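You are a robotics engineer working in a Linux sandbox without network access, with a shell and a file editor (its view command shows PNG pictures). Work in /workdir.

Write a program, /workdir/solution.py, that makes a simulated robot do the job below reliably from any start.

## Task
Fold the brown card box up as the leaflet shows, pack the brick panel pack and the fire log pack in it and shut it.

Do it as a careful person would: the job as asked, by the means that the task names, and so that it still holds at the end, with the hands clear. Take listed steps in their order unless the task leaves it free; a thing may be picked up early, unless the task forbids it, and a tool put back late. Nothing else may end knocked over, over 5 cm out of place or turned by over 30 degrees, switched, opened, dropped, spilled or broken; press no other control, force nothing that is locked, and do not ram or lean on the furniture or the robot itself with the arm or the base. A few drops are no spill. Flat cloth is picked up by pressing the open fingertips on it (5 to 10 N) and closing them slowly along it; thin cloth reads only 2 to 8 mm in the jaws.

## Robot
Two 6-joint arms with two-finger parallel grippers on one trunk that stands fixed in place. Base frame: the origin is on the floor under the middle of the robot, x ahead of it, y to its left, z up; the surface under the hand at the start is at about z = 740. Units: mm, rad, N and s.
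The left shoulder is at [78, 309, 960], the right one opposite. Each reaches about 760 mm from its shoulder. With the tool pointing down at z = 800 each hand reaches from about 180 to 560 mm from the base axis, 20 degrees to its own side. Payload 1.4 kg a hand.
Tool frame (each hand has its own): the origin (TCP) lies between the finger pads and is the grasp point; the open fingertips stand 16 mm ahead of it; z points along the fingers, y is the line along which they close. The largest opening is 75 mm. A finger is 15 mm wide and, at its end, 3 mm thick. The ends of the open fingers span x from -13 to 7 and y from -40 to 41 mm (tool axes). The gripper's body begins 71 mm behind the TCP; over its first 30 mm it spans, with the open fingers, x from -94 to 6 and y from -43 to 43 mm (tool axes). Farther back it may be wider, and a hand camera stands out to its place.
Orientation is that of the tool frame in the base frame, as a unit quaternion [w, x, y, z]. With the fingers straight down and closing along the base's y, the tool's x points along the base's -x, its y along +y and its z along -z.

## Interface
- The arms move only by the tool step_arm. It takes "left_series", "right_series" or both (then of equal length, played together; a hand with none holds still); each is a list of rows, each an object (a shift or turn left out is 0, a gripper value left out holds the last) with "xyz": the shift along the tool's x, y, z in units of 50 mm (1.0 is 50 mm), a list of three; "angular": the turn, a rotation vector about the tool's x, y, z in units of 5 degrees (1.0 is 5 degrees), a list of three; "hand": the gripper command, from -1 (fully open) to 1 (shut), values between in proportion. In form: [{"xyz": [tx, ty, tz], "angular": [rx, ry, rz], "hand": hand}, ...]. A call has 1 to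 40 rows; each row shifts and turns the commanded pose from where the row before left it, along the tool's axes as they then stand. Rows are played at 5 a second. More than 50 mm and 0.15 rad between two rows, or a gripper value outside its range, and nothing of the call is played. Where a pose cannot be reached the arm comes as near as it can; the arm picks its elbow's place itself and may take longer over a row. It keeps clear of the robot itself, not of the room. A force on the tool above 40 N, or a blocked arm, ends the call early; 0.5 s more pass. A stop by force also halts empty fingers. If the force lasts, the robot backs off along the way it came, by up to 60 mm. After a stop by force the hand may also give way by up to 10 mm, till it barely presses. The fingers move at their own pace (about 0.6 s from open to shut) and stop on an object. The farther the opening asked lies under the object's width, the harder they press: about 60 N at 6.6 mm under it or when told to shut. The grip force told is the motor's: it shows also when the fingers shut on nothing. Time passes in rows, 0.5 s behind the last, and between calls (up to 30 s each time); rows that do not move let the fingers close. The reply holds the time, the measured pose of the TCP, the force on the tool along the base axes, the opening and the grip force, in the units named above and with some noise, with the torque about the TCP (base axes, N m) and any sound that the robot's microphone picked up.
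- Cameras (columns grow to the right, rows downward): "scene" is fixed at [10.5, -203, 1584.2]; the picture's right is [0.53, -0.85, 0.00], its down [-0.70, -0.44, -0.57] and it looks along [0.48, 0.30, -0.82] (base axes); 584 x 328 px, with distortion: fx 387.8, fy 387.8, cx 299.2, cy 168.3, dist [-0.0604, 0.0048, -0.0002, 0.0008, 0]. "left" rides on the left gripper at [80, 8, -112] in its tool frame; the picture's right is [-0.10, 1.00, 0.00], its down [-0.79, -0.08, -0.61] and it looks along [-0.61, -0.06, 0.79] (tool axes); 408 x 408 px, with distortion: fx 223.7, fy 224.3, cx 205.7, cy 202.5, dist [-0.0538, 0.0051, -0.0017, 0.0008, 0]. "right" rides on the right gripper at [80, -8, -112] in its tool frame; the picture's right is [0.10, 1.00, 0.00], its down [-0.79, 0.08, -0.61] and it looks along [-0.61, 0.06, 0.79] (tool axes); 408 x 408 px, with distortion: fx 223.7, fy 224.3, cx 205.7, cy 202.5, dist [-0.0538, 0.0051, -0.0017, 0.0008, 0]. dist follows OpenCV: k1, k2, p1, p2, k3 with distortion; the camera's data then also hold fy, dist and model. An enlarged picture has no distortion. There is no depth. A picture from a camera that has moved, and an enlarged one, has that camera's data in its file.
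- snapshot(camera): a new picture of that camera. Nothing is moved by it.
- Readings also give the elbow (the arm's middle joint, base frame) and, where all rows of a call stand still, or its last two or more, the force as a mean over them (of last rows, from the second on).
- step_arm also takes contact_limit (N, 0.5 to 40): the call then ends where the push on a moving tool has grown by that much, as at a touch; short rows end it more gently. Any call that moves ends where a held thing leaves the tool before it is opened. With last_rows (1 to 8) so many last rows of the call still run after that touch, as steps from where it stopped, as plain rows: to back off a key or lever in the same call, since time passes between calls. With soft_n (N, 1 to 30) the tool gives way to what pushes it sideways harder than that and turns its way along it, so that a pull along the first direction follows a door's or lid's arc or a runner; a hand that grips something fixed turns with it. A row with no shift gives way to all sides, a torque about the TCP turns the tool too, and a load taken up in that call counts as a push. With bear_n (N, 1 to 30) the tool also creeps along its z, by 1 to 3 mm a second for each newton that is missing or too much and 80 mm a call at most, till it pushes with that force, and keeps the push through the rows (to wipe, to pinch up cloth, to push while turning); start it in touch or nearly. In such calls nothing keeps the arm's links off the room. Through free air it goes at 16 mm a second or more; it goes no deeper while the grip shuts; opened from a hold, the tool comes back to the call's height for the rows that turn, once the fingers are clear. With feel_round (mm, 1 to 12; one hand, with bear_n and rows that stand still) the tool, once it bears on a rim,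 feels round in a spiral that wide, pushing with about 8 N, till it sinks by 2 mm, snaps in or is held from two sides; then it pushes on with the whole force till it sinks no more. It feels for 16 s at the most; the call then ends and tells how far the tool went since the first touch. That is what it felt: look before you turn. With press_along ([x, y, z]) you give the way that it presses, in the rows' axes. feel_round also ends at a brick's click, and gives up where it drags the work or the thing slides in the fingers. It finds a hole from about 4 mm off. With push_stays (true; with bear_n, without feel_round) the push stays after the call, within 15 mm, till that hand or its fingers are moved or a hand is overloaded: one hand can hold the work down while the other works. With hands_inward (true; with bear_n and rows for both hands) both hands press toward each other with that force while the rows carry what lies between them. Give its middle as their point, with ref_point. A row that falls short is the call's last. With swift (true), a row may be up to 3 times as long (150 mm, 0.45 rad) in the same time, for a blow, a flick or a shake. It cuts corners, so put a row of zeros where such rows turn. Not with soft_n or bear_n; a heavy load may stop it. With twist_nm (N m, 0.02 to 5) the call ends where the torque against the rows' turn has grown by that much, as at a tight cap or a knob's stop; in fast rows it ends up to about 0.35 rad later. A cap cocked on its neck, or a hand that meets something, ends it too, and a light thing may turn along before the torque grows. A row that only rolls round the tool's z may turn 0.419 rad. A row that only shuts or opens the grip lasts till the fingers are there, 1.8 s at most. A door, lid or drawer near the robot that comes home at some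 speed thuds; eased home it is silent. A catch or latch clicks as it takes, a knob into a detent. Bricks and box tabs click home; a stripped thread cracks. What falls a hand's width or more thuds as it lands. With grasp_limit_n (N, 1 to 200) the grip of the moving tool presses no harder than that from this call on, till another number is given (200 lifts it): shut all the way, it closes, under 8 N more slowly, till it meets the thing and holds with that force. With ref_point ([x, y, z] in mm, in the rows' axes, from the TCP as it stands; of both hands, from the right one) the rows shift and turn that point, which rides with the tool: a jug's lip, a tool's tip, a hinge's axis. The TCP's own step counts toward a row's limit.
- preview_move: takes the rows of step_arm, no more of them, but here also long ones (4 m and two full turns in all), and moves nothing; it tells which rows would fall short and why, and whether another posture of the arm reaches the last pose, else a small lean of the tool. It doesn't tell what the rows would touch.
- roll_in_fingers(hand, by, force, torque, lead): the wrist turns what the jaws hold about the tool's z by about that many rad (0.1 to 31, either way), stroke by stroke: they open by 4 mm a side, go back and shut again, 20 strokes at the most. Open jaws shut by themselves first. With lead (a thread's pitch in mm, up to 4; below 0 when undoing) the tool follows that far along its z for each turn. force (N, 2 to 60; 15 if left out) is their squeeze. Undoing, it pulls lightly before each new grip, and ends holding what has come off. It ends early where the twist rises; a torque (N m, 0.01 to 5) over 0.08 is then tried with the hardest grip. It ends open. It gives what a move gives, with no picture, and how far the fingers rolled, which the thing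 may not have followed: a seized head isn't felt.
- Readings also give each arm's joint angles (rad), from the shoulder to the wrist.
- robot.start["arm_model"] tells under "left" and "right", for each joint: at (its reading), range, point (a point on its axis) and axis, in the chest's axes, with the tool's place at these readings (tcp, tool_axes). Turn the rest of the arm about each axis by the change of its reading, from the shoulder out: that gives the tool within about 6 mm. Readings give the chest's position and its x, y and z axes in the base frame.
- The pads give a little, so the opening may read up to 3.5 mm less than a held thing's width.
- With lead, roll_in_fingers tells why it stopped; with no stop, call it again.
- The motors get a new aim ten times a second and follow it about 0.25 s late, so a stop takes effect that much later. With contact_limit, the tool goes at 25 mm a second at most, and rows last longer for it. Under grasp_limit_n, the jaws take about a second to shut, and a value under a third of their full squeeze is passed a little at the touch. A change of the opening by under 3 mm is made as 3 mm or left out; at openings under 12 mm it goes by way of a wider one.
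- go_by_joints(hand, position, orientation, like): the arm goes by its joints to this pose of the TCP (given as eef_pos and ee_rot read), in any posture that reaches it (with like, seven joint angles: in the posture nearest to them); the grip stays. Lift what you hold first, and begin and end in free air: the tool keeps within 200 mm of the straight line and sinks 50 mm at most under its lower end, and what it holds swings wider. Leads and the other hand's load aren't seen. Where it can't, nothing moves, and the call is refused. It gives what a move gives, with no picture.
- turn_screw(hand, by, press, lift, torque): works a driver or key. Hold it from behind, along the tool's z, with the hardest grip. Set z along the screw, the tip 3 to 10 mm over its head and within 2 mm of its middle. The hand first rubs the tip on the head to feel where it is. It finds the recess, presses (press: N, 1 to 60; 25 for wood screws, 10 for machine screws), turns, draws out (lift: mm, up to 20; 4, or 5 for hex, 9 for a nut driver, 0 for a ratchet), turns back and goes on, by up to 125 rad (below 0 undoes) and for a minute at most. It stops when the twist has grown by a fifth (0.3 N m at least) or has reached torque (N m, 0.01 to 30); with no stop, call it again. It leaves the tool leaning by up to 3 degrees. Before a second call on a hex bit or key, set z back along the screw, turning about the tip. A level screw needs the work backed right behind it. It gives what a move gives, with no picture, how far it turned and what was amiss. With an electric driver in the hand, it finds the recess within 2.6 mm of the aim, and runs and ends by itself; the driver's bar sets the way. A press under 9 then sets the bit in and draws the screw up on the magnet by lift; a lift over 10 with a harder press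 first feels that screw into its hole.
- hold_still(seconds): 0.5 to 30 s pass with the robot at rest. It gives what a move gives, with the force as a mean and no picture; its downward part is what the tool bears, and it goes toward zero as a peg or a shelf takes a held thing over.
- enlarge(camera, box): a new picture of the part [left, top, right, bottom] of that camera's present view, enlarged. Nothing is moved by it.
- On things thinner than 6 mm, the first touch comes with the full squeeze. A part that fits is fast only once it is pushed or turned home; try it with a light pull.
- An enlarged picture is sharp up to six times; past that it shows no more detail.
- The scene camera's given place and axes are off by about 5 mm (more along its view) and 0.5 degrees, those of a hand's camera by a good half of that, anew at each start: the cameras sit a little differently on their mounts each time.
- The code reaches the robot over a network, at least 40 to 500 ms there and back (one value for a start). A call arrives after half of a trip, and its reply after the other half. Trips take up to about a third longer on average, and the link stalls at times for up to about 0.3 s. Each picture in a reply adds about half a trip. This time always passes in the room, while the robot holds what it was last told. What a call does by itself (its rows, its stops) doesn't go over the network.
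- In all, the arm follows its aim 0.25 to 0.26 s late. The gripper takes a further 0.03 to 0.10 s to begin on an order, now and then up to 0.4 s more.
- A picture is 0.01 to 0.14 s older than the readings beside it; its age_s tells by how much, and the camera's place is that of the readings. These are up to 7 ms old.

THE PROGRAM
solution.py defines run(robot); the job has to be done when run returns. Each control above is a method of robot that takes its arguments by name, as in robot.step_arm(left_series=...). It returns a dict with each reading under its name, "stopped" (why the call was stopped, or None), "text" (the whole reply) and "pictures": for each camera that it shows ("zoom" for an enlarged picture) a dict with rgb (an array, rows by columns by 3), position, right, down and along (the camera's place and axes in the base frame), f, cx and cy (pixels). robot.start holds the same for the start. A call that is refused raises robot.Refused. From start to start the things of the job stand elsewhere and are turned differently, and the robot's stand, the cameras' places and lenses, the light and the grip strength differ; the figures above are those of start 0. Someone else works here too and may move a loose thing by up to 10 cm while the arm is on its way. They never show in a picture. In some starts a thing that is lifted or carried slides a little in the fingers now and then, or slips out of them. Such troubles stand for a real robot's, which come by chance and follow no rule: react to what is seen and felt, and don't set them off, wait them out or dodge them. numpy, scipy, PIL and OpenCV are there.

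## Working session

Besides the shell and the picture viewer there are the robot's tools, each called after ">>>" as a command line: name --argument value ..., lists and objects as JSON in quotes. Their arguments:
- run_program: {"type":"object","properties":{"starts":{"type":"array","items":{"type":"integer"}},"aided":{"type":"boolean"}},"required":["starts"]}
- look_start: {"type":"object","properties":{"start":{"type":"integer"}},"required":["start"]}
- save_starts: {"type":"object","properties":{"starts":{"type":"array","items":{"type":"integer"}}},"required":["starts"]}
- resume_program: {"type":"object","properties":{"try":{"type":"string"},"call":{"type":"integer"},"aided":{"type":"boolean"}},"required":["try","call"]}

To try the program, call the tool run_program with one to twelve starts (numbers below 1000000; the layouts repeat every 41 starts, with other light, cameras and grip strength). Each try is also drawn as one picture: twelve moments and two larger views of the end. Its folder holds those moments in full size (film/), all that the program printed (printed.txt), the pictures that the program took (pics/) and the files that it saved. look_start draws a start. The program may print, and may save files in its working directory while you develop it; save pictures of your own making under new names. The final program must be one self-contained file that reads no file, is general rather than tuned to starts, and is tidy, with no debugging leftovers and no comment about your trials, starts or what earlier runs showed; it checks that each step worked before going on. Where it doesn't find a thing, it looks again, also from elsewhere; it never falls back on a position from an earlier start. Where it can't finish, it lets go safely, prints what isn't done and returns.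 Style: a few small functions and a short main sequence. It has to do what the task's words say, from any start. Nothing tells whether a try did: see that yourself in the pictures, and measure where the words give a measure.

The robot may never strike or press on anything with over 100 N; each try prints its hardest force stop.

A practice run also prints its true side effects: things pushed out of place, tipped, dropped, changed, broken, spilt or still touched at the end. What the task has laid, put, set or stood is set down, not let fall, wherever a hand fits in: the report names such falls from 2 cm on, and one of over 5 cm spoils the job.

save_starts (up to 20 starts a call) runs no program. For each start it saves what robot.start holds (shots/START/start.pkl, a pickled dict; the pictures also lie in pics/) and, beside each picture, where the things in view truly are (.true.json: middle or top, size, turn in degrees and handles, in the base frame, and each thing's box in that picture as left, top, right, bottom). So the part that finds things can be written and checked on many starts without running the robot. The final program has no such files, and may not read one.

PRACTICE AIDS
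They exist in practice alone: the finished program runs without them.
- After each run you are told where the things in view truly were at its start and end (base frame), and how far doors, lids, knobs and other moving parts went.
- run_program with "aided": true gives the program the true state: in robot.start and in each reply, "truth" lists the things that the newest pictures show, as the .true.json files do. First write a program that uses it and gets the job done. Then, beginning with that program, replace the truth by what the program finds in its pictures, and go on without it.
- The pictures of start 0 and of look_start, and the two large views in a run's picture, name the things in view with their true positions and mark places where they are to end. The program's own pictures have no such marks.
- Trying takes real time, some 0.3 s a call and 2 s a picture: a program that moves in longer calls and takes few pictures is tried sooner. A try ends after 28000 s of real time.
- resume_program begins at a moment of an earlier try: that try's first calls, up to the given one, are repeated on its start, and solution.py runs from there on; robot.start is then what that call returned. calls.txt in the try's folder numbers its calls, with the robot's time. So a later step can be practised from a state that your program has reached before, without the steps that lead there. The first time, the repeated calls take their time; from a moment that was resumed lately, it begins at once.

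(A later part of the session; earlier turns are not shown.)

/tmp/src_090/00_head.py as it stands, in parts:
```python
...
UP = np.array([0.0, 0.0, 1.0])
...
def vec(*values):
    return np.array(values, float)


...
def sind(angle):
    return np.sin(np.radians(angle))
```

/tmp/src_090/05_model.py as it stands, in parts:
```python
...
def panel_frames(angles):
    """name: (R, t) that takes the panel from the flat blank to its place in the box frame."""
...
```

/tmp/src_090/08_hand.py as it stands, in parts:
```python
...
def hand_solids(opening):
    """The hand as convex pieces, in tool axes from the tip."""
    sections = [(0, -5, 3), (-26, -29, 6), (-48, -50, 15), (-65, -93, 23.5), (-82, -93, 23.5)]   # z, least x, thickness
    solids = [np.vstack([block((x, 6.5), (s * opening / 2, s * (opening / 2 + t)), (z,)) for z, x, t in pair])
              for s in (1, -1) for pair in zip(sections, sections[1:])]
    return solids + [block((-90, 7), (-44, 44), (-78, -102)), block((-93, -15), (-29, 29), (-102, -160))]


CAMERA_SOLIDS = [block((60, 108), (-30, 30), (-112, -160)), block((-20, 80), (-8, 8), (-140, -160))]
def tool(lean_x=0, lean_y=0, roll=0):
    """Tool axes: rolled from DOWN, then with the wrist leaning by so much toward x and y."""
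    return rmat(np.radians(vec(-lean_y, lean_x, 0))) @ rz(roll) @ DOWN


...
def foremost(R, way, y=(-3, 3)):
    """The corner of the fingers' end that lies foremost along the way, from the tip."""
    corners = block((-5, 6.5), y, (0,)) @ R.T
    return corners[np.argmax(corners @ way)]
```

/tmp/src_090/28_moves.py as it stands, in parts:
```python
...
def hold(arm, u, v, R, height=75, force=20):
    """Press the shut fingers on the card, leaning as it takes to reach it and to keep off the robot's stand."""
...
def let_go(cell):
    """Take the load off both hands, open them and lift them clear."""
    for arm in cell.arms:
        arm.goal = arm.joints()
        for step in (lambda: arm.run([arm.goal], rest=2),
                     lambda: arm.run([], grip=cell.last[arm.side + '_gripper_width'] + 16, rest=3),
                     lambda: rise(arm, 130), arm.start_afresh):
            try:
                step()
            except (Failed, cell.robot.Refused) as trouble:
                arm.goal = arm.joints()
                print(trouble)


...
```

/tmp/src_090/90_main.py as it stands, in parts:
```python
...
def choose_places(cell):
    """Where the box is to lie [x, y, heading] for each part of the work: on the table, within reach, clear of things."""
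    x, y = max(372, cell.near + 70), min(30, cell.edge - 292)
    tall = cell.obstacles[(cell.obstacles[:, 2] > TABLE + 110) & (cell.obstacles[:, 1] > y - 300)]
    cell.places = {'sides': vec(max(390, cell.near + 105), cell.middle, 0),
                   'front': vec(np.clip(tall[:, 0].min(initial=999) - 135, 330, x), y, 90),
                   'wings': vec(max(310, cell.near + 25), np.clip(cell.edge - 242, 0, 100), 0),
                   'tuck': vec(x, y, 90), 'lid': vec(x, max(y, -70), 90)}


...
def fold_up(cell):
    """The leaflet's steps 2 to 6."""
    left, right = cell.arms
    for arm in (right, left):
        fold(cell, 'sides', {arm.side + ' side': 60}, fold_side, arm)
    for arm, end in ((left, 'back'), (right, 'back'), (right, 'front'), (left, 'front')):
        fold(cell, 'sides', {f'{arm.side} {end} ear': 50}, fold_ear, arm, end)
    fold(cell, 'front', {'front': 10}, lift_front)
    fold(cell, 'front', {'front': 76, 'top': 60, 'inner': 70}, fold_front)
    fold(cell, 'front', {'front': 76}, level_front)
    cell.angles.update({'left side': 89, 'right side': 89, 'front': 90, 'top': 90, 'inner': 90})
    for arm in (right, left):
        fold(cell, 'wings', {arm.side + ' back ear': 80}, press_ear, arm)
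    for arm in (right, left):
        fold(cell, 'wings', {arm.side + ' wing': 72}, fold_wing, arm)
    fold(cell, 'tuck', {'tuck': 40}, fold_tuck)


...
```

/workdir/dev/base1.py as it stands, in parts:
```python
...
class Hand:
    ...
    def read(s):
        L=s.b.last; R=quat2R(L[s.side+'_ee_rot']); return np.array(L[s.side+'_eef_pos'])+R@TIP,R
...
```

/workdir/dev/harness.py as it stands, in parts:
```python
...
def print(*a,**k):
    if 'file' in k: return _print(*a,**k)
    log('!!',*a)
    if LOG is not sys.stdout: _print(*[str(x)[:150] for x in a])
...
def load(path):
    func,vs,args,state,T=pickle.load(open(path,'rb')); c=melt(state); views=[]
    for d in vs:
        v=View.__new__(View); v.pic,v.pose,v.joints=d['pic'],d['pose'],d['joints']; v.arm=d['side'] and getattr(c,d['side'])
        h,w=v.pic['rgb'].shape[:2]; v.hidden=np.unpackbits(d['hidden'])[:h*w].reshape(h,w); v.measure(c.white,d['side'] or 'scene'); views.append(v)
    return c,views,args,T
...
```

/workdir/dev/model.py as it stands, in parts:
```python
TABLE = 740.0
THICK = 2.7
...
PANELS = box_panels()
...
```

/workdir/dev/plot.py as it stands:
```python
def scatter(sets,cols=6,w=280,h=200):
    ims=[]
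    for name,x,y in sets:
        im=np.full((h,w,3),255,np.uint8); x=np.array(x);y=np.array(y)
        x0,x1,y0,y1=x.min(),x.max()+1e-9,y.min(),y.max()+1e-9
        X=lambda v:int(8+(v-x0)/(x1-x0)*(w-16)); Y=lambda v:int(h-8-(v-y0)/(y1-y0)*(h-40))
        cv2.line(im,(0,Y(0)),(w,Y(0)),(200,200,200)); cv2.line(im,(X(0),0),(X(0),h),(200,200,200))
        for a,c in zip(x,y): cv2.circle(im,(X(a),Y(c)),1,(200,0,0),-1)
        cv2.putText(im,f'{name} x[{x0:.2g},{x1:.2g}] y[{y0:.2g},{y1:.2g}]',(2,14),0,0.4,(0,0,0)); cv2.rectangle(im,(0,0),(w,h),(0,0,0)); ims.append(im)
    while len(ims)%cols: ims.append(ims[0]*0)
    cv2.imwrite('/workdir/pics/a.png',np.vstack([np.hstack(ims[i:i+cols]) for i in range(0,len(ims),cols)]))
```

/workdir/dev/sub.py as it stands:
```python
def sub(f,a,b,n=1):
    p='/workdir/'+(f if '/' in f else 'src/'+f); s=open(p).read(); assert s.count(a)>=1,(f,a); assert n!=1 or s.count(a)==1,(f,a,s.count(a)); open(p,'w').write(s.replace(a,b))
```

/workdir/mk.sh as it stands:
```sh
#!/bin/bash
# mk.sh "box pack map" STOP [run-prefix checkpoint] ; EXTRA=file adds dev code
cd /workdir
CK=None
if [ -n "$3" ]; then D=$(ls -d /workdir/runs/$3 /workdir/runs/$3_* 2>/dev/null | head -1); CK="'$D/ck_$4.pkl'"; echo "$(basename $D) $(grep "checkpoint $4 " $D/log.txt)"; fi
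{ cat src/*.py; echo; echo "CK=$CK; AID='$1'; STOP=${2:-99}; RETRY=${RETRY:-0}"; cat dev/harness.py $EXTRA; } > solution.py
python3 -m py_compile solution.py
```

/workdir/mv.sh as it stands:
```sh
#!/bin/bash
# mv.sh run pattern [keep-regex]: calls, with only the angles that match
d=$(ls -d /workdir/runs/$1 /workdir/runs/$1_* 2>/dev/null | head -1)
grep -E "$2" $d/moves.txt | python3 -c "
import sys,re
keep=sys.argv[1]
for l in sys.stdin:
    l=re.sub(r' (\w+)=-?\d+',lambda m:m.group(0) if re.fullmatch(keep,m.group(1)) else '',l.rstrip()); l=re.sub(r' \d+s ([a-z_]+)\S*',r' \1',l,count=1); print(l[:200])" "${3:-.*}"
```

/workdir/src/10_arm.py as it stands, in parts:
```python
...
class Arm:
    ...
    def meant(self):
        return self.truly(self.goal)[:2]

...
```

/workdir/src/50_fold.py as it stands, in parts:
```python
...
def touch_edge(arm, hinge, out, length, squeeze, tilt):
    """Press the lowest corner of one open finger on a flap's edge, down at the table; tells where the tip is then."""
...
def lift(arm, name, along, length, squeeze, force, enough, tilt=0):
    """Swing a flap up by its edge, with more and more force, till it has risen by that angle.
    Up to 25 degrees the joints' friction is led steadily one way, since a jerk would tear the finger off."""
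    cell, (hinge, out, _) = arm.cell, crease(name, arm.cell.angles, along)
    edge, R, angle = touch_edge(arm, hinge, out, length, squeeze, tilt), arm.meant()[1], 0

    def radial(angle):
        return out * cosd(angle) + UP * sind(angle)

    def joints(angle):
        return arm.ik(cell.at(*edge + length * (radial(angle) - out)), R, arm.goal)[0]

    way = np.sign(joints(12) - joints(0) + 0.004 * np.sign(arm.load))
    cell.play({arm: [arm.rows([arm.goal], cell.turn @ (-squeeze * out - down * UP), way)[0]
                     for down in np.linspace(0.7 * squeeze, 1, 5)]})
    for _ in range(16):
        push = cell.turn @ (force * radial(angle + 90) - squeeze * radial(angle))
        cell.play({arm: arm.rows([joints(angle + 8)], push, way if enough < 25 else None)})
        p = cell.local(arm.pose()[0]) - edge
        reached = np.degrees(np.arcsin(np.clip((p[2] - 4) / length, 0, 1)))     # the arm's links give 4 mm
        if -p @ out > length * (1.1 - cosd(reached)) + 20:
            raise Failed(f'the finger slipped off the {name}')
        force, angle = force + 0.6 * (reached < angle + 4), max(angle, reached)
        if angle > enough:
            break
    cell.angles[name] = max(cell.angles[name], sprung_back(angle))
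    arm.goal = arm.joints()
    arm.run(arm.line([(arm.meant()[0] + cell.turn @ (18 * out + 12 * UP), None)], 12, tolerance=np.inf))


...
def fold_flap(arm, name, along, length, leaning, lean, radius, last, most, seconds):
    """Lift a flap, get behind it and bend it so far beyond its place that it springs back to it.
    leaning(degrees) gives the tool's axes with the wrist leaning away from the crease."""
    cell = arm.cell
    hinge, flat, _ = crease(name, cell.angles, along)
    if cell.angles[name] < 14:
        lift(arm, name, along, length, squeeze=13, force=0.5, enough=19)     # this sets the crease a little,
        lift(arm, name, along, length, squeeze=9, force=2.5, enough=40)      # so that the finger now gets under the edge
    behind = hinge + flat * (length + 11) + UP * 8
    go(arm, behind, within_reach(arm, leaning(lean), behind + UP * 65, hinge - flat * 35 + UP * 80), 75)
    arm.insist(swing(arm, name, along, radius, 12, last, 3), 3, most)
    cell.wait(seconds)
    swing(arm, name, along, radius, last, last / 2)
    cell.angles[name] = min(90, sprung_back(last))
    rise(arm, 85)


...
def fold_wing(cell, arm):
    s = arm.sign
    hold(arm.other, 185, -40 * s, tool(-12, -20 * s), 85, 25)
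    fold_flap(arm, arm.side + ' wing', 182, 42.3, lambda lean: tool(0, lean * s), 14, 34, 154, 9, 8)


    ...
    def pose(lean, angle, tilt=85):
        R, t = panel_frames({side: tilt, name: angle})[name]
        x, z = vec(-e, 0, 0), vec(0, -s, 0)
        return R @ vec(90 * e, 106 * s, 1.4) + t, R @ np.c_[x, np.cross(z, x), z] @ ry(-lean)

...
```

```bash
cd /workdir; cat > dev/trk.py <<'E'
import sys,re,glob
key=sys.argv[1]; th=int(sys.argv[2])
for d in sorted(sum([glob.glob(f'runs/{p}*') for p in sys.argv[3:]],[])):
    L=open(d+'/moves.txt').read().split('\n'); prev=None; out=[]; started=False
    for l in L:
        v=re.findall(rf' {key}=(-?\d+)',l)
        if not v: continue
        v=int(v[0])
        if v>140: started=True; prev=v; out=[]; continue
        if started and abs(v-prev)>=th: out.append(f"{l.split()[0]} {l.split()[2][:22]} {v}"); prev=v
    print(d[5:],' | '.join(out[:12]))
E
python3 dev/trk.py RW 2 099 090_start19 090_start2 | cut -c1-420; ./mv.sh 099_start4 'hold<fold_wing' 'RW'
```

```text
090_start19 #723 swing<fold_flap<fold_w 94 | #735 hold<fold_wing<attempt 88
090_start2 #695 swing<fold_flap<fold_w 91 | #709 travel<go<lift 89
099_start1 #776 swing<fold_flap<fold_w 89 | #789 hold<fold_wing<attempt 86 | #831 <lambda><let_go<attemp 84 | #1028 shut_lid<attempt<shut 86 | #1040 shut_lid<attempt<shut 88 | #1064 shut_lid<attempt<shut 86 | #1071 shut_lid<attempt<shut 88 | #1101 shut_lid<attempt<shut 86 | #1113 shut_lid<attempt<shut 88
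099_start14 #711 swing<fold_flap<fold_w 91 | #726 hold<fold_wing<attempt 87
099_start19 #731 swing<fold_flap<fold_w 90 | #746 hold<fold_wing<attempt 85 | #787 <lambda><let_go<attemp 83 | #1162 shut_lid<attempt<shut 81
099_start2 #711 swing<fold_flap<fold_w 91 | #722 hold<fold_wing<attempt 89
099_start4 #759 swing<fold_flap<fold_w 94 | #773 hold<fold_wing<attempt 86 | #815 <lambda><let_go<attemp 83 | #1018 shut_lid<attempt<shut 86 | #1029 shut_lid<attempt<shut 88
099_start6 
#677 go L[180.4 39.7 9.6] e[-4.6 -0.3 -2.6] w0.0 box(304,25;0)
#681 hold L[175.2 46.4 -4.3] e[-9.8 6.4 -9.4] w0.0 box(304,25;0)
#748 go L[185.8 39. 13.7] e[0.8 -1. 1.6] w0.0 box(305,27;0) RW=46
#751 hold L[174.8 46. -4.6] e[-10.2 6. -9.7] w0.0 box(305,27;0) RW=46
#769 go R[184.6 -37.2 12.9] e[-0.4 2.8 0.7] w0.0 box(305,27;0) RW=94
#773 hold R[175.7 -48.8 -7.2] e[-9.2 -8.8 -12.3] w0.0 box(305,27;0) RW=86
#824 go R[183.7 -40.9 13.3] e[-1.3 -0.9 1.1] w0.0 box(306,25;-1) RW=83
#826 hold R[178. -46.4 -6.3] e[-7. -6.3 -11.4] w0.0 box(306,25;-1) RW=83
```

```bash
cd /workdir; ./mv.sh 099_start6 '^#(26[5-9]|2[7-9].|30.) ' 'RS' | cut -c1-150 | awk 'NR<4 || NR>26'; grep -n 'tie rod' runs/099_start19/*.txt | head -3; ls runs/099_start19 | grep -v pkl
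```

```text
#265 go R[-7.3 -113.8 4.8] e[-3.1 0.5 -3.1] w39.7 box(378,-7;2)
#266 settle R[-1.7 -113.1 7.9] e[2.5 1.2 0.] w39.7 box(378,-7;2)
#267 settle R[-4.7 -114.9 7.8] e[-0.5 -0.6 -0.1] w39.7 box(378,-7;2)
#291 lift R[-2.9 -99.1 17.] e[1.3 6.2 0.5] w40.5 box(378,-5;2) RS=20
#292 lift R[-2.8 -97.2 20.8] e[1.4 7. 1.] w40.5 box(378,-5;2) RS=25
#293 lift R[-3.5 -96.2 23.3] e[0.7 6.6 -0.2] w40.5 box(378,-5;2) RS=29
#294 lift R[-2.6 -92.8 29.2] e[1.6 8.8 3.3] w40.5 box(378,-5;2) RS=36
#295 lift R[-2.7 -88.5 34.9] e[1.5 9.9 3.6] w40.5 box(378,-5;2) RS=44
#296 lift R[-3.3 -78.2 39.1] e[0.9 16. 2.6] w40.3 box(378,-5;2) RS=60
#297 lift R[-2.7 -64.3 42.2] e[1.6 26.3 1.9] w40.1 box(378,-5;2) RS=76
#298 594s <lambda><let_go<attempt L[-1.6 36. 5.4] e[5.9 -4.5 6.9] w0.0 box(379,6;1 tilt1) RS=70
#299 596s <lambda><let_go<attempt L[-0.1 33.1 8.3] e[7.4 -7.3 9.9] w16.0 box(380,18;1 tilt1) RS=60
#300 rise L[-6.2 37.7 133.1] e[1.2 -2.7 3.1] w16.0 box(380,35;0) RS=39
#301 start_afresh box(380,35;0) RS=39
#302 601s <lambda><let_go<attempt R[-2.6 -49.8 44.4] e[-1.7 -1.5 -0.9] w39.7 box(380,35;0) RS=39
#303 603s <lambda><let_go<attempt R[-2.8 -49.5 44.5] e[-1.9 -1.2 -0.7] w55.9 box(380,35;0) RS=39
#304 rise R[1.3 -49.6 129.] e[2.2 -1.3 -1.] w55.9 box(380,35;0) RS=39
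#305 start_afresh box(380,35;0) RS=39
#306 travel L[-65.7 177.1 287.7] e[-1.7 1.3 2.7] w75.0 box(380,35;0) RS=39
#307 travel R[-78.4 -165.5 286.8] e[-0.9 -1.5 1.8] w74.9 box(380,35;0) RS=39
#308 wait box(380,35;0) RS=39
calls.txt
film
film.png
log.txt
moves.txt
pics
printed.txt
solution.py
```

```bash
cd /workdir; cat drys.sh dry.sh; ls dev; cat dev/dry*.py | head -120
```

```text
#!/bin/bash
cd /workdir; printf '%s\n' "$@" | xargs -P2 -I{} sh -c 'S={} ./dry.sh > /tmp/dry_{}.txt'
for s in "$@"; do echo "-- $s"; grep '^ >\|^!!\|^Failed\|Error' /tmp/dry_$s.txt | sed -E "s/'left-[a-z]* back ear': [6-9],? ?//; s/'[a-z]*-J6': [89],? ?//g; s/'left-tuck': 0, 'left-right wing': 7//" | grep -v '[^E] {}$' | awk '!s[$0]++' | cut -c1-200 | head -12; done
#!/bin/bash
cd /workdir; export OMP_NUM_THREADS=1 OPENBLAS_NUM_THREADS=1; cat solution.py dev/fake.py > /tmp/dry_$$.py; python3 /tmp/dry_$$.py | sed -E 's/\[ +/[/g; s/ +/ /g; s/ \]/]/g'; rm /tmp/dry_$$.py
base0.py
base1.py
e1.py
e10.py
e2.py
e3.py
e4.py
e5.py
e6.py
e7.py
e8.py
e9.py
fake.py
fake_old.py
flatfit.py
g1.py
g2.py
h1.py
h2.py
harness.py
harness_old.py
kin.py
lifts2.py
lifts3.py
liftstat.py
model.py
plot.py
s1.py
s2.py
s3.py
s4.py
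s5.py
s6.py
s7.py
sheet.py
sides.py
sub.py
trk.py
v1.py
v2.py
v3.py
v4.py
v5.py
wings.py
x1.py
x2.py
xlift.py
xlift2.pycat: 'dev/dry*.py': No such file or directory
```

```bash
cd /workdir; cat dev/fake.py; python3 - <<'E'
import json,glob
for s in range(20):
    f=glob.glob(f'/workdir/shots/{s}/pics/*scene*.true.json')
    if not f: continue
    T={t['name']:t for t in json.load(open(f[0]))} if isinstance(json.load(open(f[0])),list) else None
    if T is None: print(json.load(open(f[0])).keys()); break
    print(s,[round(x) for x in T['brass tie rod']['centre']] if 'brass tie rod' in T else None,end='; ')
E
```

```text
_rows=Arm.rows
def rows_(self,goals,push=None,way=None):
    self.__dict__.setdefault('_t',[]).extend(goals); return _rows(self,goals,push,way)
Arm.rows=rows_; Arm.trace=property(lambda s:s.__dict__.setdefault('_t',[])); Arm.learn=lambda s:None
class Fake:
    class Refused(Exception): pass
    def __init__(s,start,cell=None):
        s.start=start; s.r={k:v for k,v in (cell.last if cell else start).items() if k!='pictures'}; s.r['text']=''; s.r['stopped']=None
        s.arms={k:Arm(None,k,start) for k in('left','right')}
        s.aim={k:(getattr(cell,k).aim.copy() if cell else a.rest.copy()) for k,a in s.arms.items()}
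        for a in s.arms.values(): a.truly=a.fk
    def step_arm(s,**kw):
        r=dict(s.r); c=s.spy.cell; s.g={k:r[k+'_gripper_width'] for k in s.arms}
        for A in c.arms:
            if not hasattr(A,'now'): A.now=A.goal
        n=max(len(kw.get(k+'_series') or []) for k in s.arms)
        G={A.side:A.trace[:] for A in c.arms}
        for i in range(max(map(len,G.values()))):
            for A in c.arms:
                if i<len(G[A.side]): A.now=G[A.side][i]
                s.g[A.side]=A.grip
            clearance(s)
        for A in c.arms: A.trace.clear()
        for k,a in s.arms.items():
            rows=kw.get(k+'_series') or []
            assert len(rows)<=40
            q=np.array(r[k+'_joint angles'])
            for row in rows:
                p,R=a.fk(s.aim[k])[:2]; p=p-R@TIP; d=np.array(row.get('xyz',[0,0,0]))*50; w=np.radians(np.array(row.get('angular',[0,0,0]))*5)
                assert np.linalg.norm(d)<=50 and np.linalg.norm(w)<=0.15,(d,w)
                p,R=p+R@d,R@rmat(w); s.aim[k],m=a.ik(p+R@TIP,R,s.aim[k],0)
                if m>1: log('FAKE miss',k,m)
                q[JOINTS]=getattr(c,k).goal
                if 'hand' in row: r[k+'_gripper_width']=round((1-row['hand'])*37.5,1)
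            r[k+'_joint angles']=list(q)
        r['time']+=0.5+0.2*max(len(kw.get(k+'_series') or []) for k in s.arms); s.r=r
        return r
    def hold_still(s,**kw): return s.r
    def go_by_joints(s,**kw): return s.r
    def snapshot(s,camera): return dict(s.r,pictures={camera:s.start['pictures'][camera]})
    def enlarge(s,camera,box): return dict(s.r,pictures={'zoom':s.start['pictures'][camera]})
from scipy.spatial import cKDTree
def cloud(opening):
    rng=np.random.default_rng(0); P=[]
    for S in hand_solids(opening)+[block((60,108),(-30,30),(-112,-160)),block((-20,80),(-8,8),(-140,-160))]:
        for i in range(len(S)):
            for j in range(i): P.append(np.linspace(S[i],S[j],int(np.linalg.norm(S[i]-S[j])/7)+2))
    return np.vstack(P)
_cl={}
def body(a,q,g):
    g=int(round(g/5)*5)
    if g not in _cl: _cl[g]=cloud(g)
    p,R,pts,_=a.truly(q); H=_cl[g]@R.T+p
    links=np.vstack([np.linspace(pts[i],pts[i+1],12) for i in (1,2,3)]+[np.linspace(pts[4],p+R@vec(-44,0,-150),5)])
    return H,_cl[g],links
def guard(H,L,s):
    own=np.vstack([L[:12],np.linspace(vec(60,300*s,830),vec(60,300*s,960),6)])
    return min(np.hypot(np.maximum(H[:,0]-148,0),np.maximum(H[:,2]-828,0)).min()-32,cKDTree(own).query(H)[0].min()-90)
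def boxcloud(c):
    P=[];N=[]
    for n,(R,t) in panel_frames(c.angles).items():
        o=np.array(PANELS[n][3],float); E=np.vstack([np.linspace(a,b,int(np.linalg.norm(a-b)/4)+2) for a,b in zip(o,np.roll(o,-1,0))]); E=np.vstack([E,(E+E.mean(0))/2])
        P.append((np.c_[E,np.full(len(E),1.4)]@R.T+t)@c.turn.T+c.origin); N+=[n]*len(E)
    return np.vstack(P),N
RODS={0:(555,-309),1:(455,-209),2:(555,-359),3:(505,-309),4:(505,-259),5:(555,-309),6:(505,-309),7:(505,-259),8:(555,-309),9:(455,-209),10:(555,-209),11:(555,-359),12:(505,-209),13:(555,-159),14:(555,-259),15:(505,-309),16:(505,-159),17:(605,-359),18:(505,-259),19:(455,-209)}
_n=int(re.search(r'start(\d+)',CK).group(1)) if CK else int(os.environ.get('S',0))
WORST={}; ROD=vec(*RODS[_n])
REC=[]
def clearance(f):
    c=f.spy.cell
    if not getattr(c,'found',0) and not CK or os.environ.get('QUICK'): return
    if 'shift' in [x.function for x in __import__('inspect').stack(0)] and f.g['right']<5: return
    B={a.side:body(a,a.now,f.g[a.side]) for a in c.arms}; os.environ.get('REC') and REC.append((B,boxcloud(c)[0]))
    (H1,_,L1),(H2,_,L2)=B.values(); t1,t2=cKDTree(H1),cKDTree(H2)
    d={'hands':min(t1.query(H2)[0].min(),t1.query(L2)[0].min()-36,t2.query(L1)[0].min()-36,cKDTree(L1).query(L2)[0].min()-72)}
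    P,N=boxcloud(c); T=cKDTree(P)
    for k,(H,loc,L) in B.items():
        hi=loc[:,2]<-55; dd,ii=T.query(H[hi]); j=dd.argmin(); d[f'{k}{"cam" if loc[hi][j,0]>20 else ""}-{N[ii[j]]}']=dd[j]
        fi=(loc[:,2]>=-55)&(loc[:,2]<-14); dd,ii=T.query(H[fi]); j=dd.argmin(); d[f'{k}finger-{N[ii[j]]}']=dd[j]+7
        d[k+'-table']=H[hi,2].min()-TABLE
        d[k+'-guard']=guard(H,L,1 if k=='left' else -1)+10
        rod=np.linspace(vec(*ROD,745),vec(*ROD,926),20); t=cKDTree(rod); d[k+'-rod']=min(t.query(H)[0].min()-8,t.query(L)[0].min()-44)
    for a in c.arms: d[a.side+'-J6']=np.degrees(np.minimum(a.now-a.limits[:,0],a.limits[:,1]-a.now)).min()+5
    d['box-rod']=np.abs(P[:,:2]-ROD).max(1).min()-28
    for k,v in d.items():
        if v<WORST.get(k,999): WORST[k]=v; WHERE[k]=(c.right if 'right-' in k or k=='hands' else c.left).truly((c.right if 'right-' in k or k=='hands' else c.left).now)[0],[x.function for x in __import__('inspect').stack(0)][4:9]
WHERE={}
def best_hold(c,other,since,us,vs,lx=range(-30,31,10),ly=range(-40,41,10),rolls=range(-90,91,30),top=4):
    w='left' if other.side=='right' else 'right'; rec=REC[since:]
    tH=cKDTree(np.vstack([b[w][0][::3] for b,_ in rec])); tL=cKDTree(np.vstack([b[w][2] for b,_ in rec])); tB=cKDTree(np.vstack([p for _,p in rec[::5]])); out=[]
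    nominal=rz(90*round(c.heading/90)).T
    for u in us:
      for v in vs:
        for a in [(x,y,r) for x in lx for y in ly for r in rolls]:
            R=c.turn@nominal@tool(*a); p=c.at(u,v,3); H=_cl[0][::5]@R.T+p; hi=_cl[0][::5,2]<-25
            d=(tH.query(H,distance_upper_bound=70)[0].min(),tB.query(H[hi],distance_upper_bound=40)[0].min())
            out.append((min(d[0],60,2*d[1])-0.15*np.hypot(*a[:2])-0.02*abs(a[2]),u,v,a,d))
    out.sort(key=lambda o:-o[0]); n=0
    for sc,u,v,a,d in out:
        R=c.turn@nominal@tool(*a); p=c.at(u,v,3)
        if not other.reaches([(p,R),(p+UP*90,R)]): continue
        q=other.ik(p,R,other.rest)[0]; H,_,L=body(other,q,0)
        dl=min(tL.query(H)[0].min()-36,tH.query(L)[0].min()-36,tL.query(L)[0].min()-72); foot=guard(H,L,other.sign)
        if dl<20 or foot<8: continue
        log('   HOLD',other.side,u,v,a,np.round(d),round(dl),round(foot)); n+=1
        if n>=top: break
_note=note
def note(c,s):
    w={k:int(v) for k,v in WORST.items() if v<(25 if k=='hands' else 4 if 'finger' in k else 10) and ('finger' not in k or os.environ.get('FING'))}; WORST.clear()
    if w or s.startswith('DONE'): log('  >',s,w,*[WHERE[k] for k in w if 'rod' in k or k=='hands' or 'guard' in k])
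_Spy=Spy
class Spy(_Spy):
    def __init__(s,r): super().__init__(r); r.spy=s
import json,glob
_st=pickle.load(open(f'/workdir/shots/{_n}/start.pkl','rb'))
_st['truth']=[t for f in glob.glob(f'/workdir/shots/{_n}/pics/*.true.json') for t in json.load(open(f))['things']]+[dict(name='brass tie rod',centre=[*ROD,836])]
Arm.clasp=(lambda old:lambda s,f:(old(s,f),{12:45}.get(f,3))[1])(Arm.clasp)
_put=put_in
def put_in(c,name,v): _put(c,name,v); c.packs[name]=np.r_[c.at(3,v,0)[:2],c.heading]
os.chdir('/tmp'); run(Fake(_st,thaw(None,CK) if CK else None))
dict_keys(['time_s', 'things'])
```

```bash
cd /workdir; cp -r src /tmp/src_099; python3 - <<'E'
exec(open('dev/sub.py').read())
sub('src/28_moves.py','''    """Take the load off both hands, open them and lift them clear."""
    for arm in cell.arms:
        arm.goal = arm.joints()
''','''    """Take the load off each hand, open it and lift it clear; the lower one may be holding the box, and goes last."""
    for arm in sorted(cell.arms, key=lambda arm: -arm.pose()[0][2]):
        arm.goal = arm.joints()
''')
sub('src/50_fold.py','''    edge, R, angle = touch_edge(arm, hinge, out, length, squeeze, tilt), arm.meant()[1], 0
''','''    edge, R = touch_edge(arm, hinge, out, length, squeeze, tilt), arm.meant()[1]
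    angle = first = cell.angles[name]
''')
sub('src/50_fold.py','''(radial(angle) - out)), R, arm.goal)[0]

    way = np.sign(joints(12) - joints(0) +''','''(radial(angle) - radial(first))), R, arm.goal)[0]

    way = np.sign(joints(first + 12) - joints(first) +''')
sub('src/50_fold.py','''np.clip((p[2] - 4) / length, 0, 1)))     # the arm's links give 4 mm''','''np.clip((p[2] - 4) / length + sind(first), 0, 1)))     # the links give 4 mm''')
sub('src/50_fold.py','''    if cell.angles[name] < 14:
        lift(arm, name, along, length, squeeze=13, force=0.5, enough=19)     # this sets the crease a little,
        lift(arm, name, along, length, squeeze=9, force=2.5, enough=40)      # so that the finger now gets under the edge
''','''    if cell.angles[name] < 7:
        cell.angles[name] = 0
        lift(arm, name, along, length, squeeze=13, force=0.5, enough=19)     # this sets the crease a little,
    if cell.angles[name] < 14:
        lift(arm, name, along, length, squeeze=7.5, force=2, enough=36)      # so that the finger gets under the edge
''')
sub('src/50_fold.py','''hold(arm.other, 185, -40 * s, tool(-12, -20 * s), 85, 25)''','''hold(arm.other, 185, -28 * s, tool(-12, -22 * s), 85, 25)''')
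sub('src/50_fold.py','''14, 34, 154, 9, 8)''','''14, 34, 157, 9, 8)''')
sub('src/90_main.py','''' wing': 72}''','''' wing': 78}''')
sub('src/90_main.py','''{'tuck': 40}''','''{'tuck': 47}''')
E
sed -i "s/w={k:int(v) for k,v in WORST.items() if v<(25 if k=='hands' else/w={k:int(v) for k,v in WORST.items() if v<(int(os.environ.get('HD',25)) if k=='hands' or 'rod' in k else/" dev/fake.py
./mk.sh "box pack map" 99; time HD=45 ./drys.sh 0 9 | grep -v ": 9}"
```

```text
-- 0
 > calibrate {'hands': 23} (array([383.7, 62.5, 835.]), ['run', 'rise', 'post', 'away', 'looks_at_blank'])
 > slide_pack brick panel pack {'right-rod': 39} (array([393.4, -285.5, 756.]), ['slide_pack', 'g', 'attempt', 'park', 'set_out'])
 > slide_pack fire log pack {'right-rod': 42} (array([440.2, -259.8, 758.]), ['slide_pack', 'g', 'attempt', 'park', 'set_out'])
 > calibrate {'hands': 37} (array([390., 40., 835.]), ['run', 'rise', 'post', 'away', 'looks_at_blank'])
 > fold_side right {'hands': 38} (array([390. , -38.4, 759.2]), ['follow', 'swing', 'fold_flap', 'fold_side', 'g'])
 > lift left side {'right-right side': 6}
 > fold_side left {'hands': 38, 'right-right side': 6} (array([390., -32., 745.]), ['follow', 'swing', 'fold_flap', 'fold_side', 'g'])
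-- 9
 > calibrate {'hands': 21} (array([380.9, 96.1, 810.]), ['run', 'travel', 'looks_at_blank', 'calibrate', 'g'])
 > slide_pack fire log pack {'right-rod': 22} (array([446.3, -152.1, 844.5]), ['run', 'move', 'come_down', 'slide_pack', 'g'])
 > slide_pack brick panel pack {'right-rod': 17} (array([445.4, -114.9, 757.7]), ['slide_pack', 'g', 'attempt', 'park', 'set_out'])
 > fold_side right {'hands': 38, 'right-rod': 38} (array([390. , 23.6, 759.2]), ['follow', 'swing', 'fold_flap', 'fold_side', 'g']) (array([390. , -76.3, 749.4]), ['run', 'move', 'go', 'fold_flap', 'f
 > lift left side {'right-right side': 6}
 > fold_side left {'hands': 38, 'right-right side': 6} (array([390., 30., 745.]), ['follow', 'swing', 'fold_flap', 'fold_side', 'g'])
 > shift {'box-rod': 39} (array([310., 312., 1025.]), ['run', 'shift', 'g', 'attempt', 'bring'])
real	0m50.814s
user	1m33.042s
sys	0m0.319s
```

```bash
cd /workdir; grep -E '^ > (lift|fold_wing|fold_tuck|press|raise_lid|shut|put_in|roll|lock|level|DONE)' /tmp/dry_9.txt | sed -E 's/\(array.*//' | grep -v '#' | cut -c1-200; grep -E '^ > (lift .* wing|fold_wing)' /tmp/dry_0.txt | sed -E 's/\(array.*//' | grep -v '#' | cut -c1-200; grep 'shut_lid {' /tmp/dry_9.txt
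```

```text
 > lift left side {'right-right side': 6}
 > lift left side {'right-right side': 6}
```

```bash
cd /workdir; tail -30 /tmp/dry_9.txt | cut -c1-220
```

```text
 > calibrate {'hands': 21} (array([380.9, 96.1, 810.]), ['run', 'travel', 'looks_at_blank', 'calibrate', 'g'])
 > slide_pack fire log pack {'right-rod': 22} (array([446.3, -152.1, 844.5]), ['run', 'move', 'come_down', 'slide_pack', 'g'])
 > slide_pack brick panel pack {'right-rod': 17} (array([445.4, -114.9, 757.7]), ['slide_pack', 'g', 'attempt', 'park', 'set_out'])
 > calibrate {'right-J6': 9}
 > fold_side right {'hands': 38, 'right-rod': 38} (array([390. , 23.6, 759.2]), ['follow', 'swing', 'fold_flap', 'fold_side', 'g']) (array([390. , -76.3, 749.4]), ['run', 'move', 'go', 'fold_flap', 'fold_side'])
 > lift left side {'right-right side': 6}
 > lift left side {'right-right side': 6}
 > fold_side left {'hands': 38, 'right-right side': 6} (array([390., 30., 745.]), ['follow', 'swing', 'fold_flap', 'fold_side', 'g'])
 > fold_ear left back {'right-right side': 6, 'right-right front ear': 9}
 > fold_ear right back {'right-right front ear': 9, 'left-left front ear': 9}
 > fold_ear right front {'left-left front ear': 9}
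 > shift {'box-rod': 39} (array([310., 312., 1025.]), ['run', 'shift', 'g', 'attempt', 'bring'])
stopped
```

```bash
cd /workdir; RETRY=99 ./mk.sh "box pack map" 99; HD=45 ./drys.sh 0 9 >/dev/null; for s in 0 9; do echo -- $s; tail -n +12 /tmp/dry_$s.txt | sed -E 's/\(array.*//' | grep -v '#' | awk '!s[$0]++' | cut -c1-200; done; grep 'shut_lid {' /tmp/dry_9.txt
```

```text
-- 0
 > lift front {'left-right back ear': 9}
 > lift_front {'left-right back ear': 9}
 > roll_front {'hands': 26, 'left-right back ear': 9} 
 > lock_front {'hands': 26} 
 > fold_wing right {'hands': 37} 
 > lift left wing {'right-right wing': 6}
 > fold_wing left {'hands': 37, 'right-right wing': 6} 
 > shift {'right-right wing': 6}
 > put_in brick panel pack {'right-J6': 8}
 > shut_lid {'left-tuck': 0, 'left-right wing': 7}
 > DONE {}
-- 9
 > shift {'box-rod': 39} 
 > lift front {'right-rod': 36, 'box-rod': 39, 'left-right back ear': 5} 
 > lift_front {'left-right back ear': 5}
 > roll_front {'hands': 25, 'left-right back ear': 5, 'right-rod': 37} 
 > lock_front {'hands': 24, 'left-right back ear': 8} 
 > fold_wing right {'hands': 44} 
 > lift left wing {'right-right wing': 6}
 > fold_wing left {'hands': 35, 'right-right wing': 6} 
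 > shift {'right-right wing': 6}
 > put_in brick panel pack {'right-rod': 42} 
 > put_in fire log pack {'hands': 43, 'right-rod': 21, 'right-J6': 8} 
 > raise_lid {'right-rod': 40} 
 > shut_lid {'left-tuck': 0, 'right-rod': 13, 'left-right wing': 7} 
 > DONE {}
 > shut_lid {'left-tuck': 0, 'right-rod': 13, 'left-right wing': 7} (array([372. , -78. , 819.7]), ['follow', 'shut_lid', 'g', 'attempt', 'fold'])
```

```bash
cd /workdir; cat off.sh; cat > dev/w1.py <<'E'
from scipy.spatial import cKDTree
def cloud(opening):
    P=[]
    for S in hand_solids(opening)+CAMERA_SOLIDS:
        for i in range(len(S)):
            for j in range(i): P.append(np.linspace(S[i],S[j],int(np.linalg.norm(S[i]-S[j])/2)+2))
    return np.vstack(P)
H=cloud(0)
R_,t_=panel_frames({'right wing':92})['right wing']; o=np.array(PANELS['right wing'][3],float)
poly=np.c_[o,np.full(len(o),1.4)]@R_.T+t_
def pen(u,v,att):
    R=tool(*att); P=H@R.T+vec(u,v,THICK-foremost(R,-UP)[2])
    ins=np.array([cv2.pointPolygonTest(poly[:,[0,2]].astype(np.float32),(float(p[0]),float(p[2])),True)>-1 for p in P[P[:,2]<50]])
    Q=P[P[:,2]<50][ins]
    return Q[:,1].min()+69.5 if len(Q) else 99
for u,v,lx,ly in [(185,-40,-12,-17),(185,-40,-12,-20),(185,-28,-12,-22),(185,-25,-12,-22),(185,-28,-20,-22),(200,-28,-20,-22),(200,-28,-12,-22),(215,-35,-12,-22),(215,-28,-12,-22),(215,-40,-12,-20),(185,-20,-12,-24),(185,-28,-30,-22),(150,-28,-30,-22)]:
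    print(u,v,lx,ly,[round(pen(u,v,(lx+a,ly+b,0))) for a,b in ((0,0),(0,-4),(4,-4),(-4,-4))])
E
./off.sh dev/w1.py
```

```text
#!/bin/bash
# run a script offline with the library
cd /workdir; export OMP_NUM_THREADS=1 OPENBLAS_NUM_THREADS=1; { cat src/*.py; echo; echo "CK=None; AID=str(); STOP=99; RETRY=9"; cat dev/harness.py dev/plot.py; cat "$@"; } > /tmp/off_$$.py; python3 /tmp/off_$$.py; rm /tmp/off_$$.py
!! 185 -40 -12 -17 [1, -3, -3, -3]
!! 185 -40 -12 -20 [-2, -8, -6, -7]
!! 185 -28 -12 -22 [7, 1, 3, 2]
!! 185 -25 -12 -22 [10, 4, 6, 5]
!! 185 -28 -20 -22 [8, 3, 2, 4]
!! 200 -28 -20 -22 [6, -1, 0, -2]
!! 200 -28 -12 -22 [7, 1, 3, 0]
!! 215 -35 -12 -22 [0, -6, -4, -7]
!! 215 -28 -12 -22 [7, 1, 3, 0]
!! 215 -40 -12 -20 [-2, -8, -6, -9]
!! 185 -20 -12 -24 [12, 6, 6, 7]
!! 185 -28 -30 -22 [8, 4, 4, 4]
!! 150 -28 -30 -22 [23, 18, 16, 21]
```

```bash
cd /workdir; python3 - <<'E'
exec(open('dev/sub.py').read())
sub('src/90_main.py','''    tall = cell.obstacles[(cell.obstacles[:, 2] > TABLE + 110) & (cell.obstacles[:, 1] > y - 300)]
    cell.places = {'sides': vec(max(390, cell.near + 105), cell.middle, 0),
                   'front': vec(np.clip(tall[:, 0].min(initial=999) - 135, 330, x), y, 90),
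                   'wings': vec(max(310, cell.near + 25), np.clip(cell.edge - 242, 0, 100), 0),
                   'tuck': vec(x, y, 90), 'lid': vec(x, max(y, -70), 90)}
''','''    tall = cell.obstacles[(cell.obstacles[:, 2] > TABLE + 110) & (cell.obstacles[:, 1] > y - 300)][:, 0].min(initial=999)
    cell.places = {'sides': vec(max(390, cell.near + 105), cell.middle, 0),
                   'front': vec(np.clip(tall - 135, 330, x), y, 90),
                   'wings': vec(max(310, cell.near + 25), np.clip(cell.edge - 242, 0, 100), 0),
                   'tuck': vec(np.clip(tall - 100, 352, x), y, 90),
                   'lid': vec(np.clip(tall - 100, 352, x), max(y, -70), 90)}
''')
E
RETRY=99 ./mk.sh "box pack map" 99; HD=30 ./drys.sh 12 9 >/dev/null; for s in 12 9; do echo -- $s; tail -n +6 /tmp/dry_$s.txt | sed -E 's/\(array.*//' | grep -v '#' | awk '!s[$0]++' | cut -c1-200; done; grep -h 'map v' runs/099_start19/log.txt
```

```text
-- 12
 > fold_ear right back {'right-right front ear': 9, 'left-left front ear': 9}
 > fold_ear right front {'left-left front ear': 9}
 > lift front {'left-right back ear': 8}
 > lift_front {'left-right back ear': 8}
 > roll_front {'hands': 26, 'left-right back ear': 8} 
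 > lock_front {'hands': 25} 
 > lift left wing {'right-right wing': 6}
 > fold_wing left {'right-right wing': 6}
 > shift {'right-right wing': 6}
 > put_in brick panel pack {'right-J6': 8}
 > shut_lid {'left-tuck': 0, 'left-right wing': 7}
 > DONE {}
-- 9
 > lift left side {'right-right side': 6}
 > fold_side left {'right-right side': 6}
 > fold_ear left back {'right-right side': 6, 'right-right front ear': 9}
 > fold_ear right back {'right-right front ear': 9, 'left-left front ear': 9}
 > fold_ear right front {'left-left front ear': 9}
 > lift front {'left-right back ear': 5}
 > lift_front {'left-right back ear': 5}
 > roll_front {'hands': 25, 'left-right back ear': 5} 
 > lock_front {'hands': 24, 'left-right back ear': 8} 
 > lift left wing {'right-right wing': 6}
 > fold_wing left {'right-right wing': 6}
 > shift {'right-right wing': 6}
 > put_in fire log pack {'right-J6': 8}
 > shut_lid {'left-tuck': 0, 'right-rod': 23, 'left-right wing': 7} 
 > DONE {}
   map v7 31961 [ 455. -209.]
```

```bash
cd /workdir; RETRY=25 ./mk.sh "" 99
```

```text
(no output)
```

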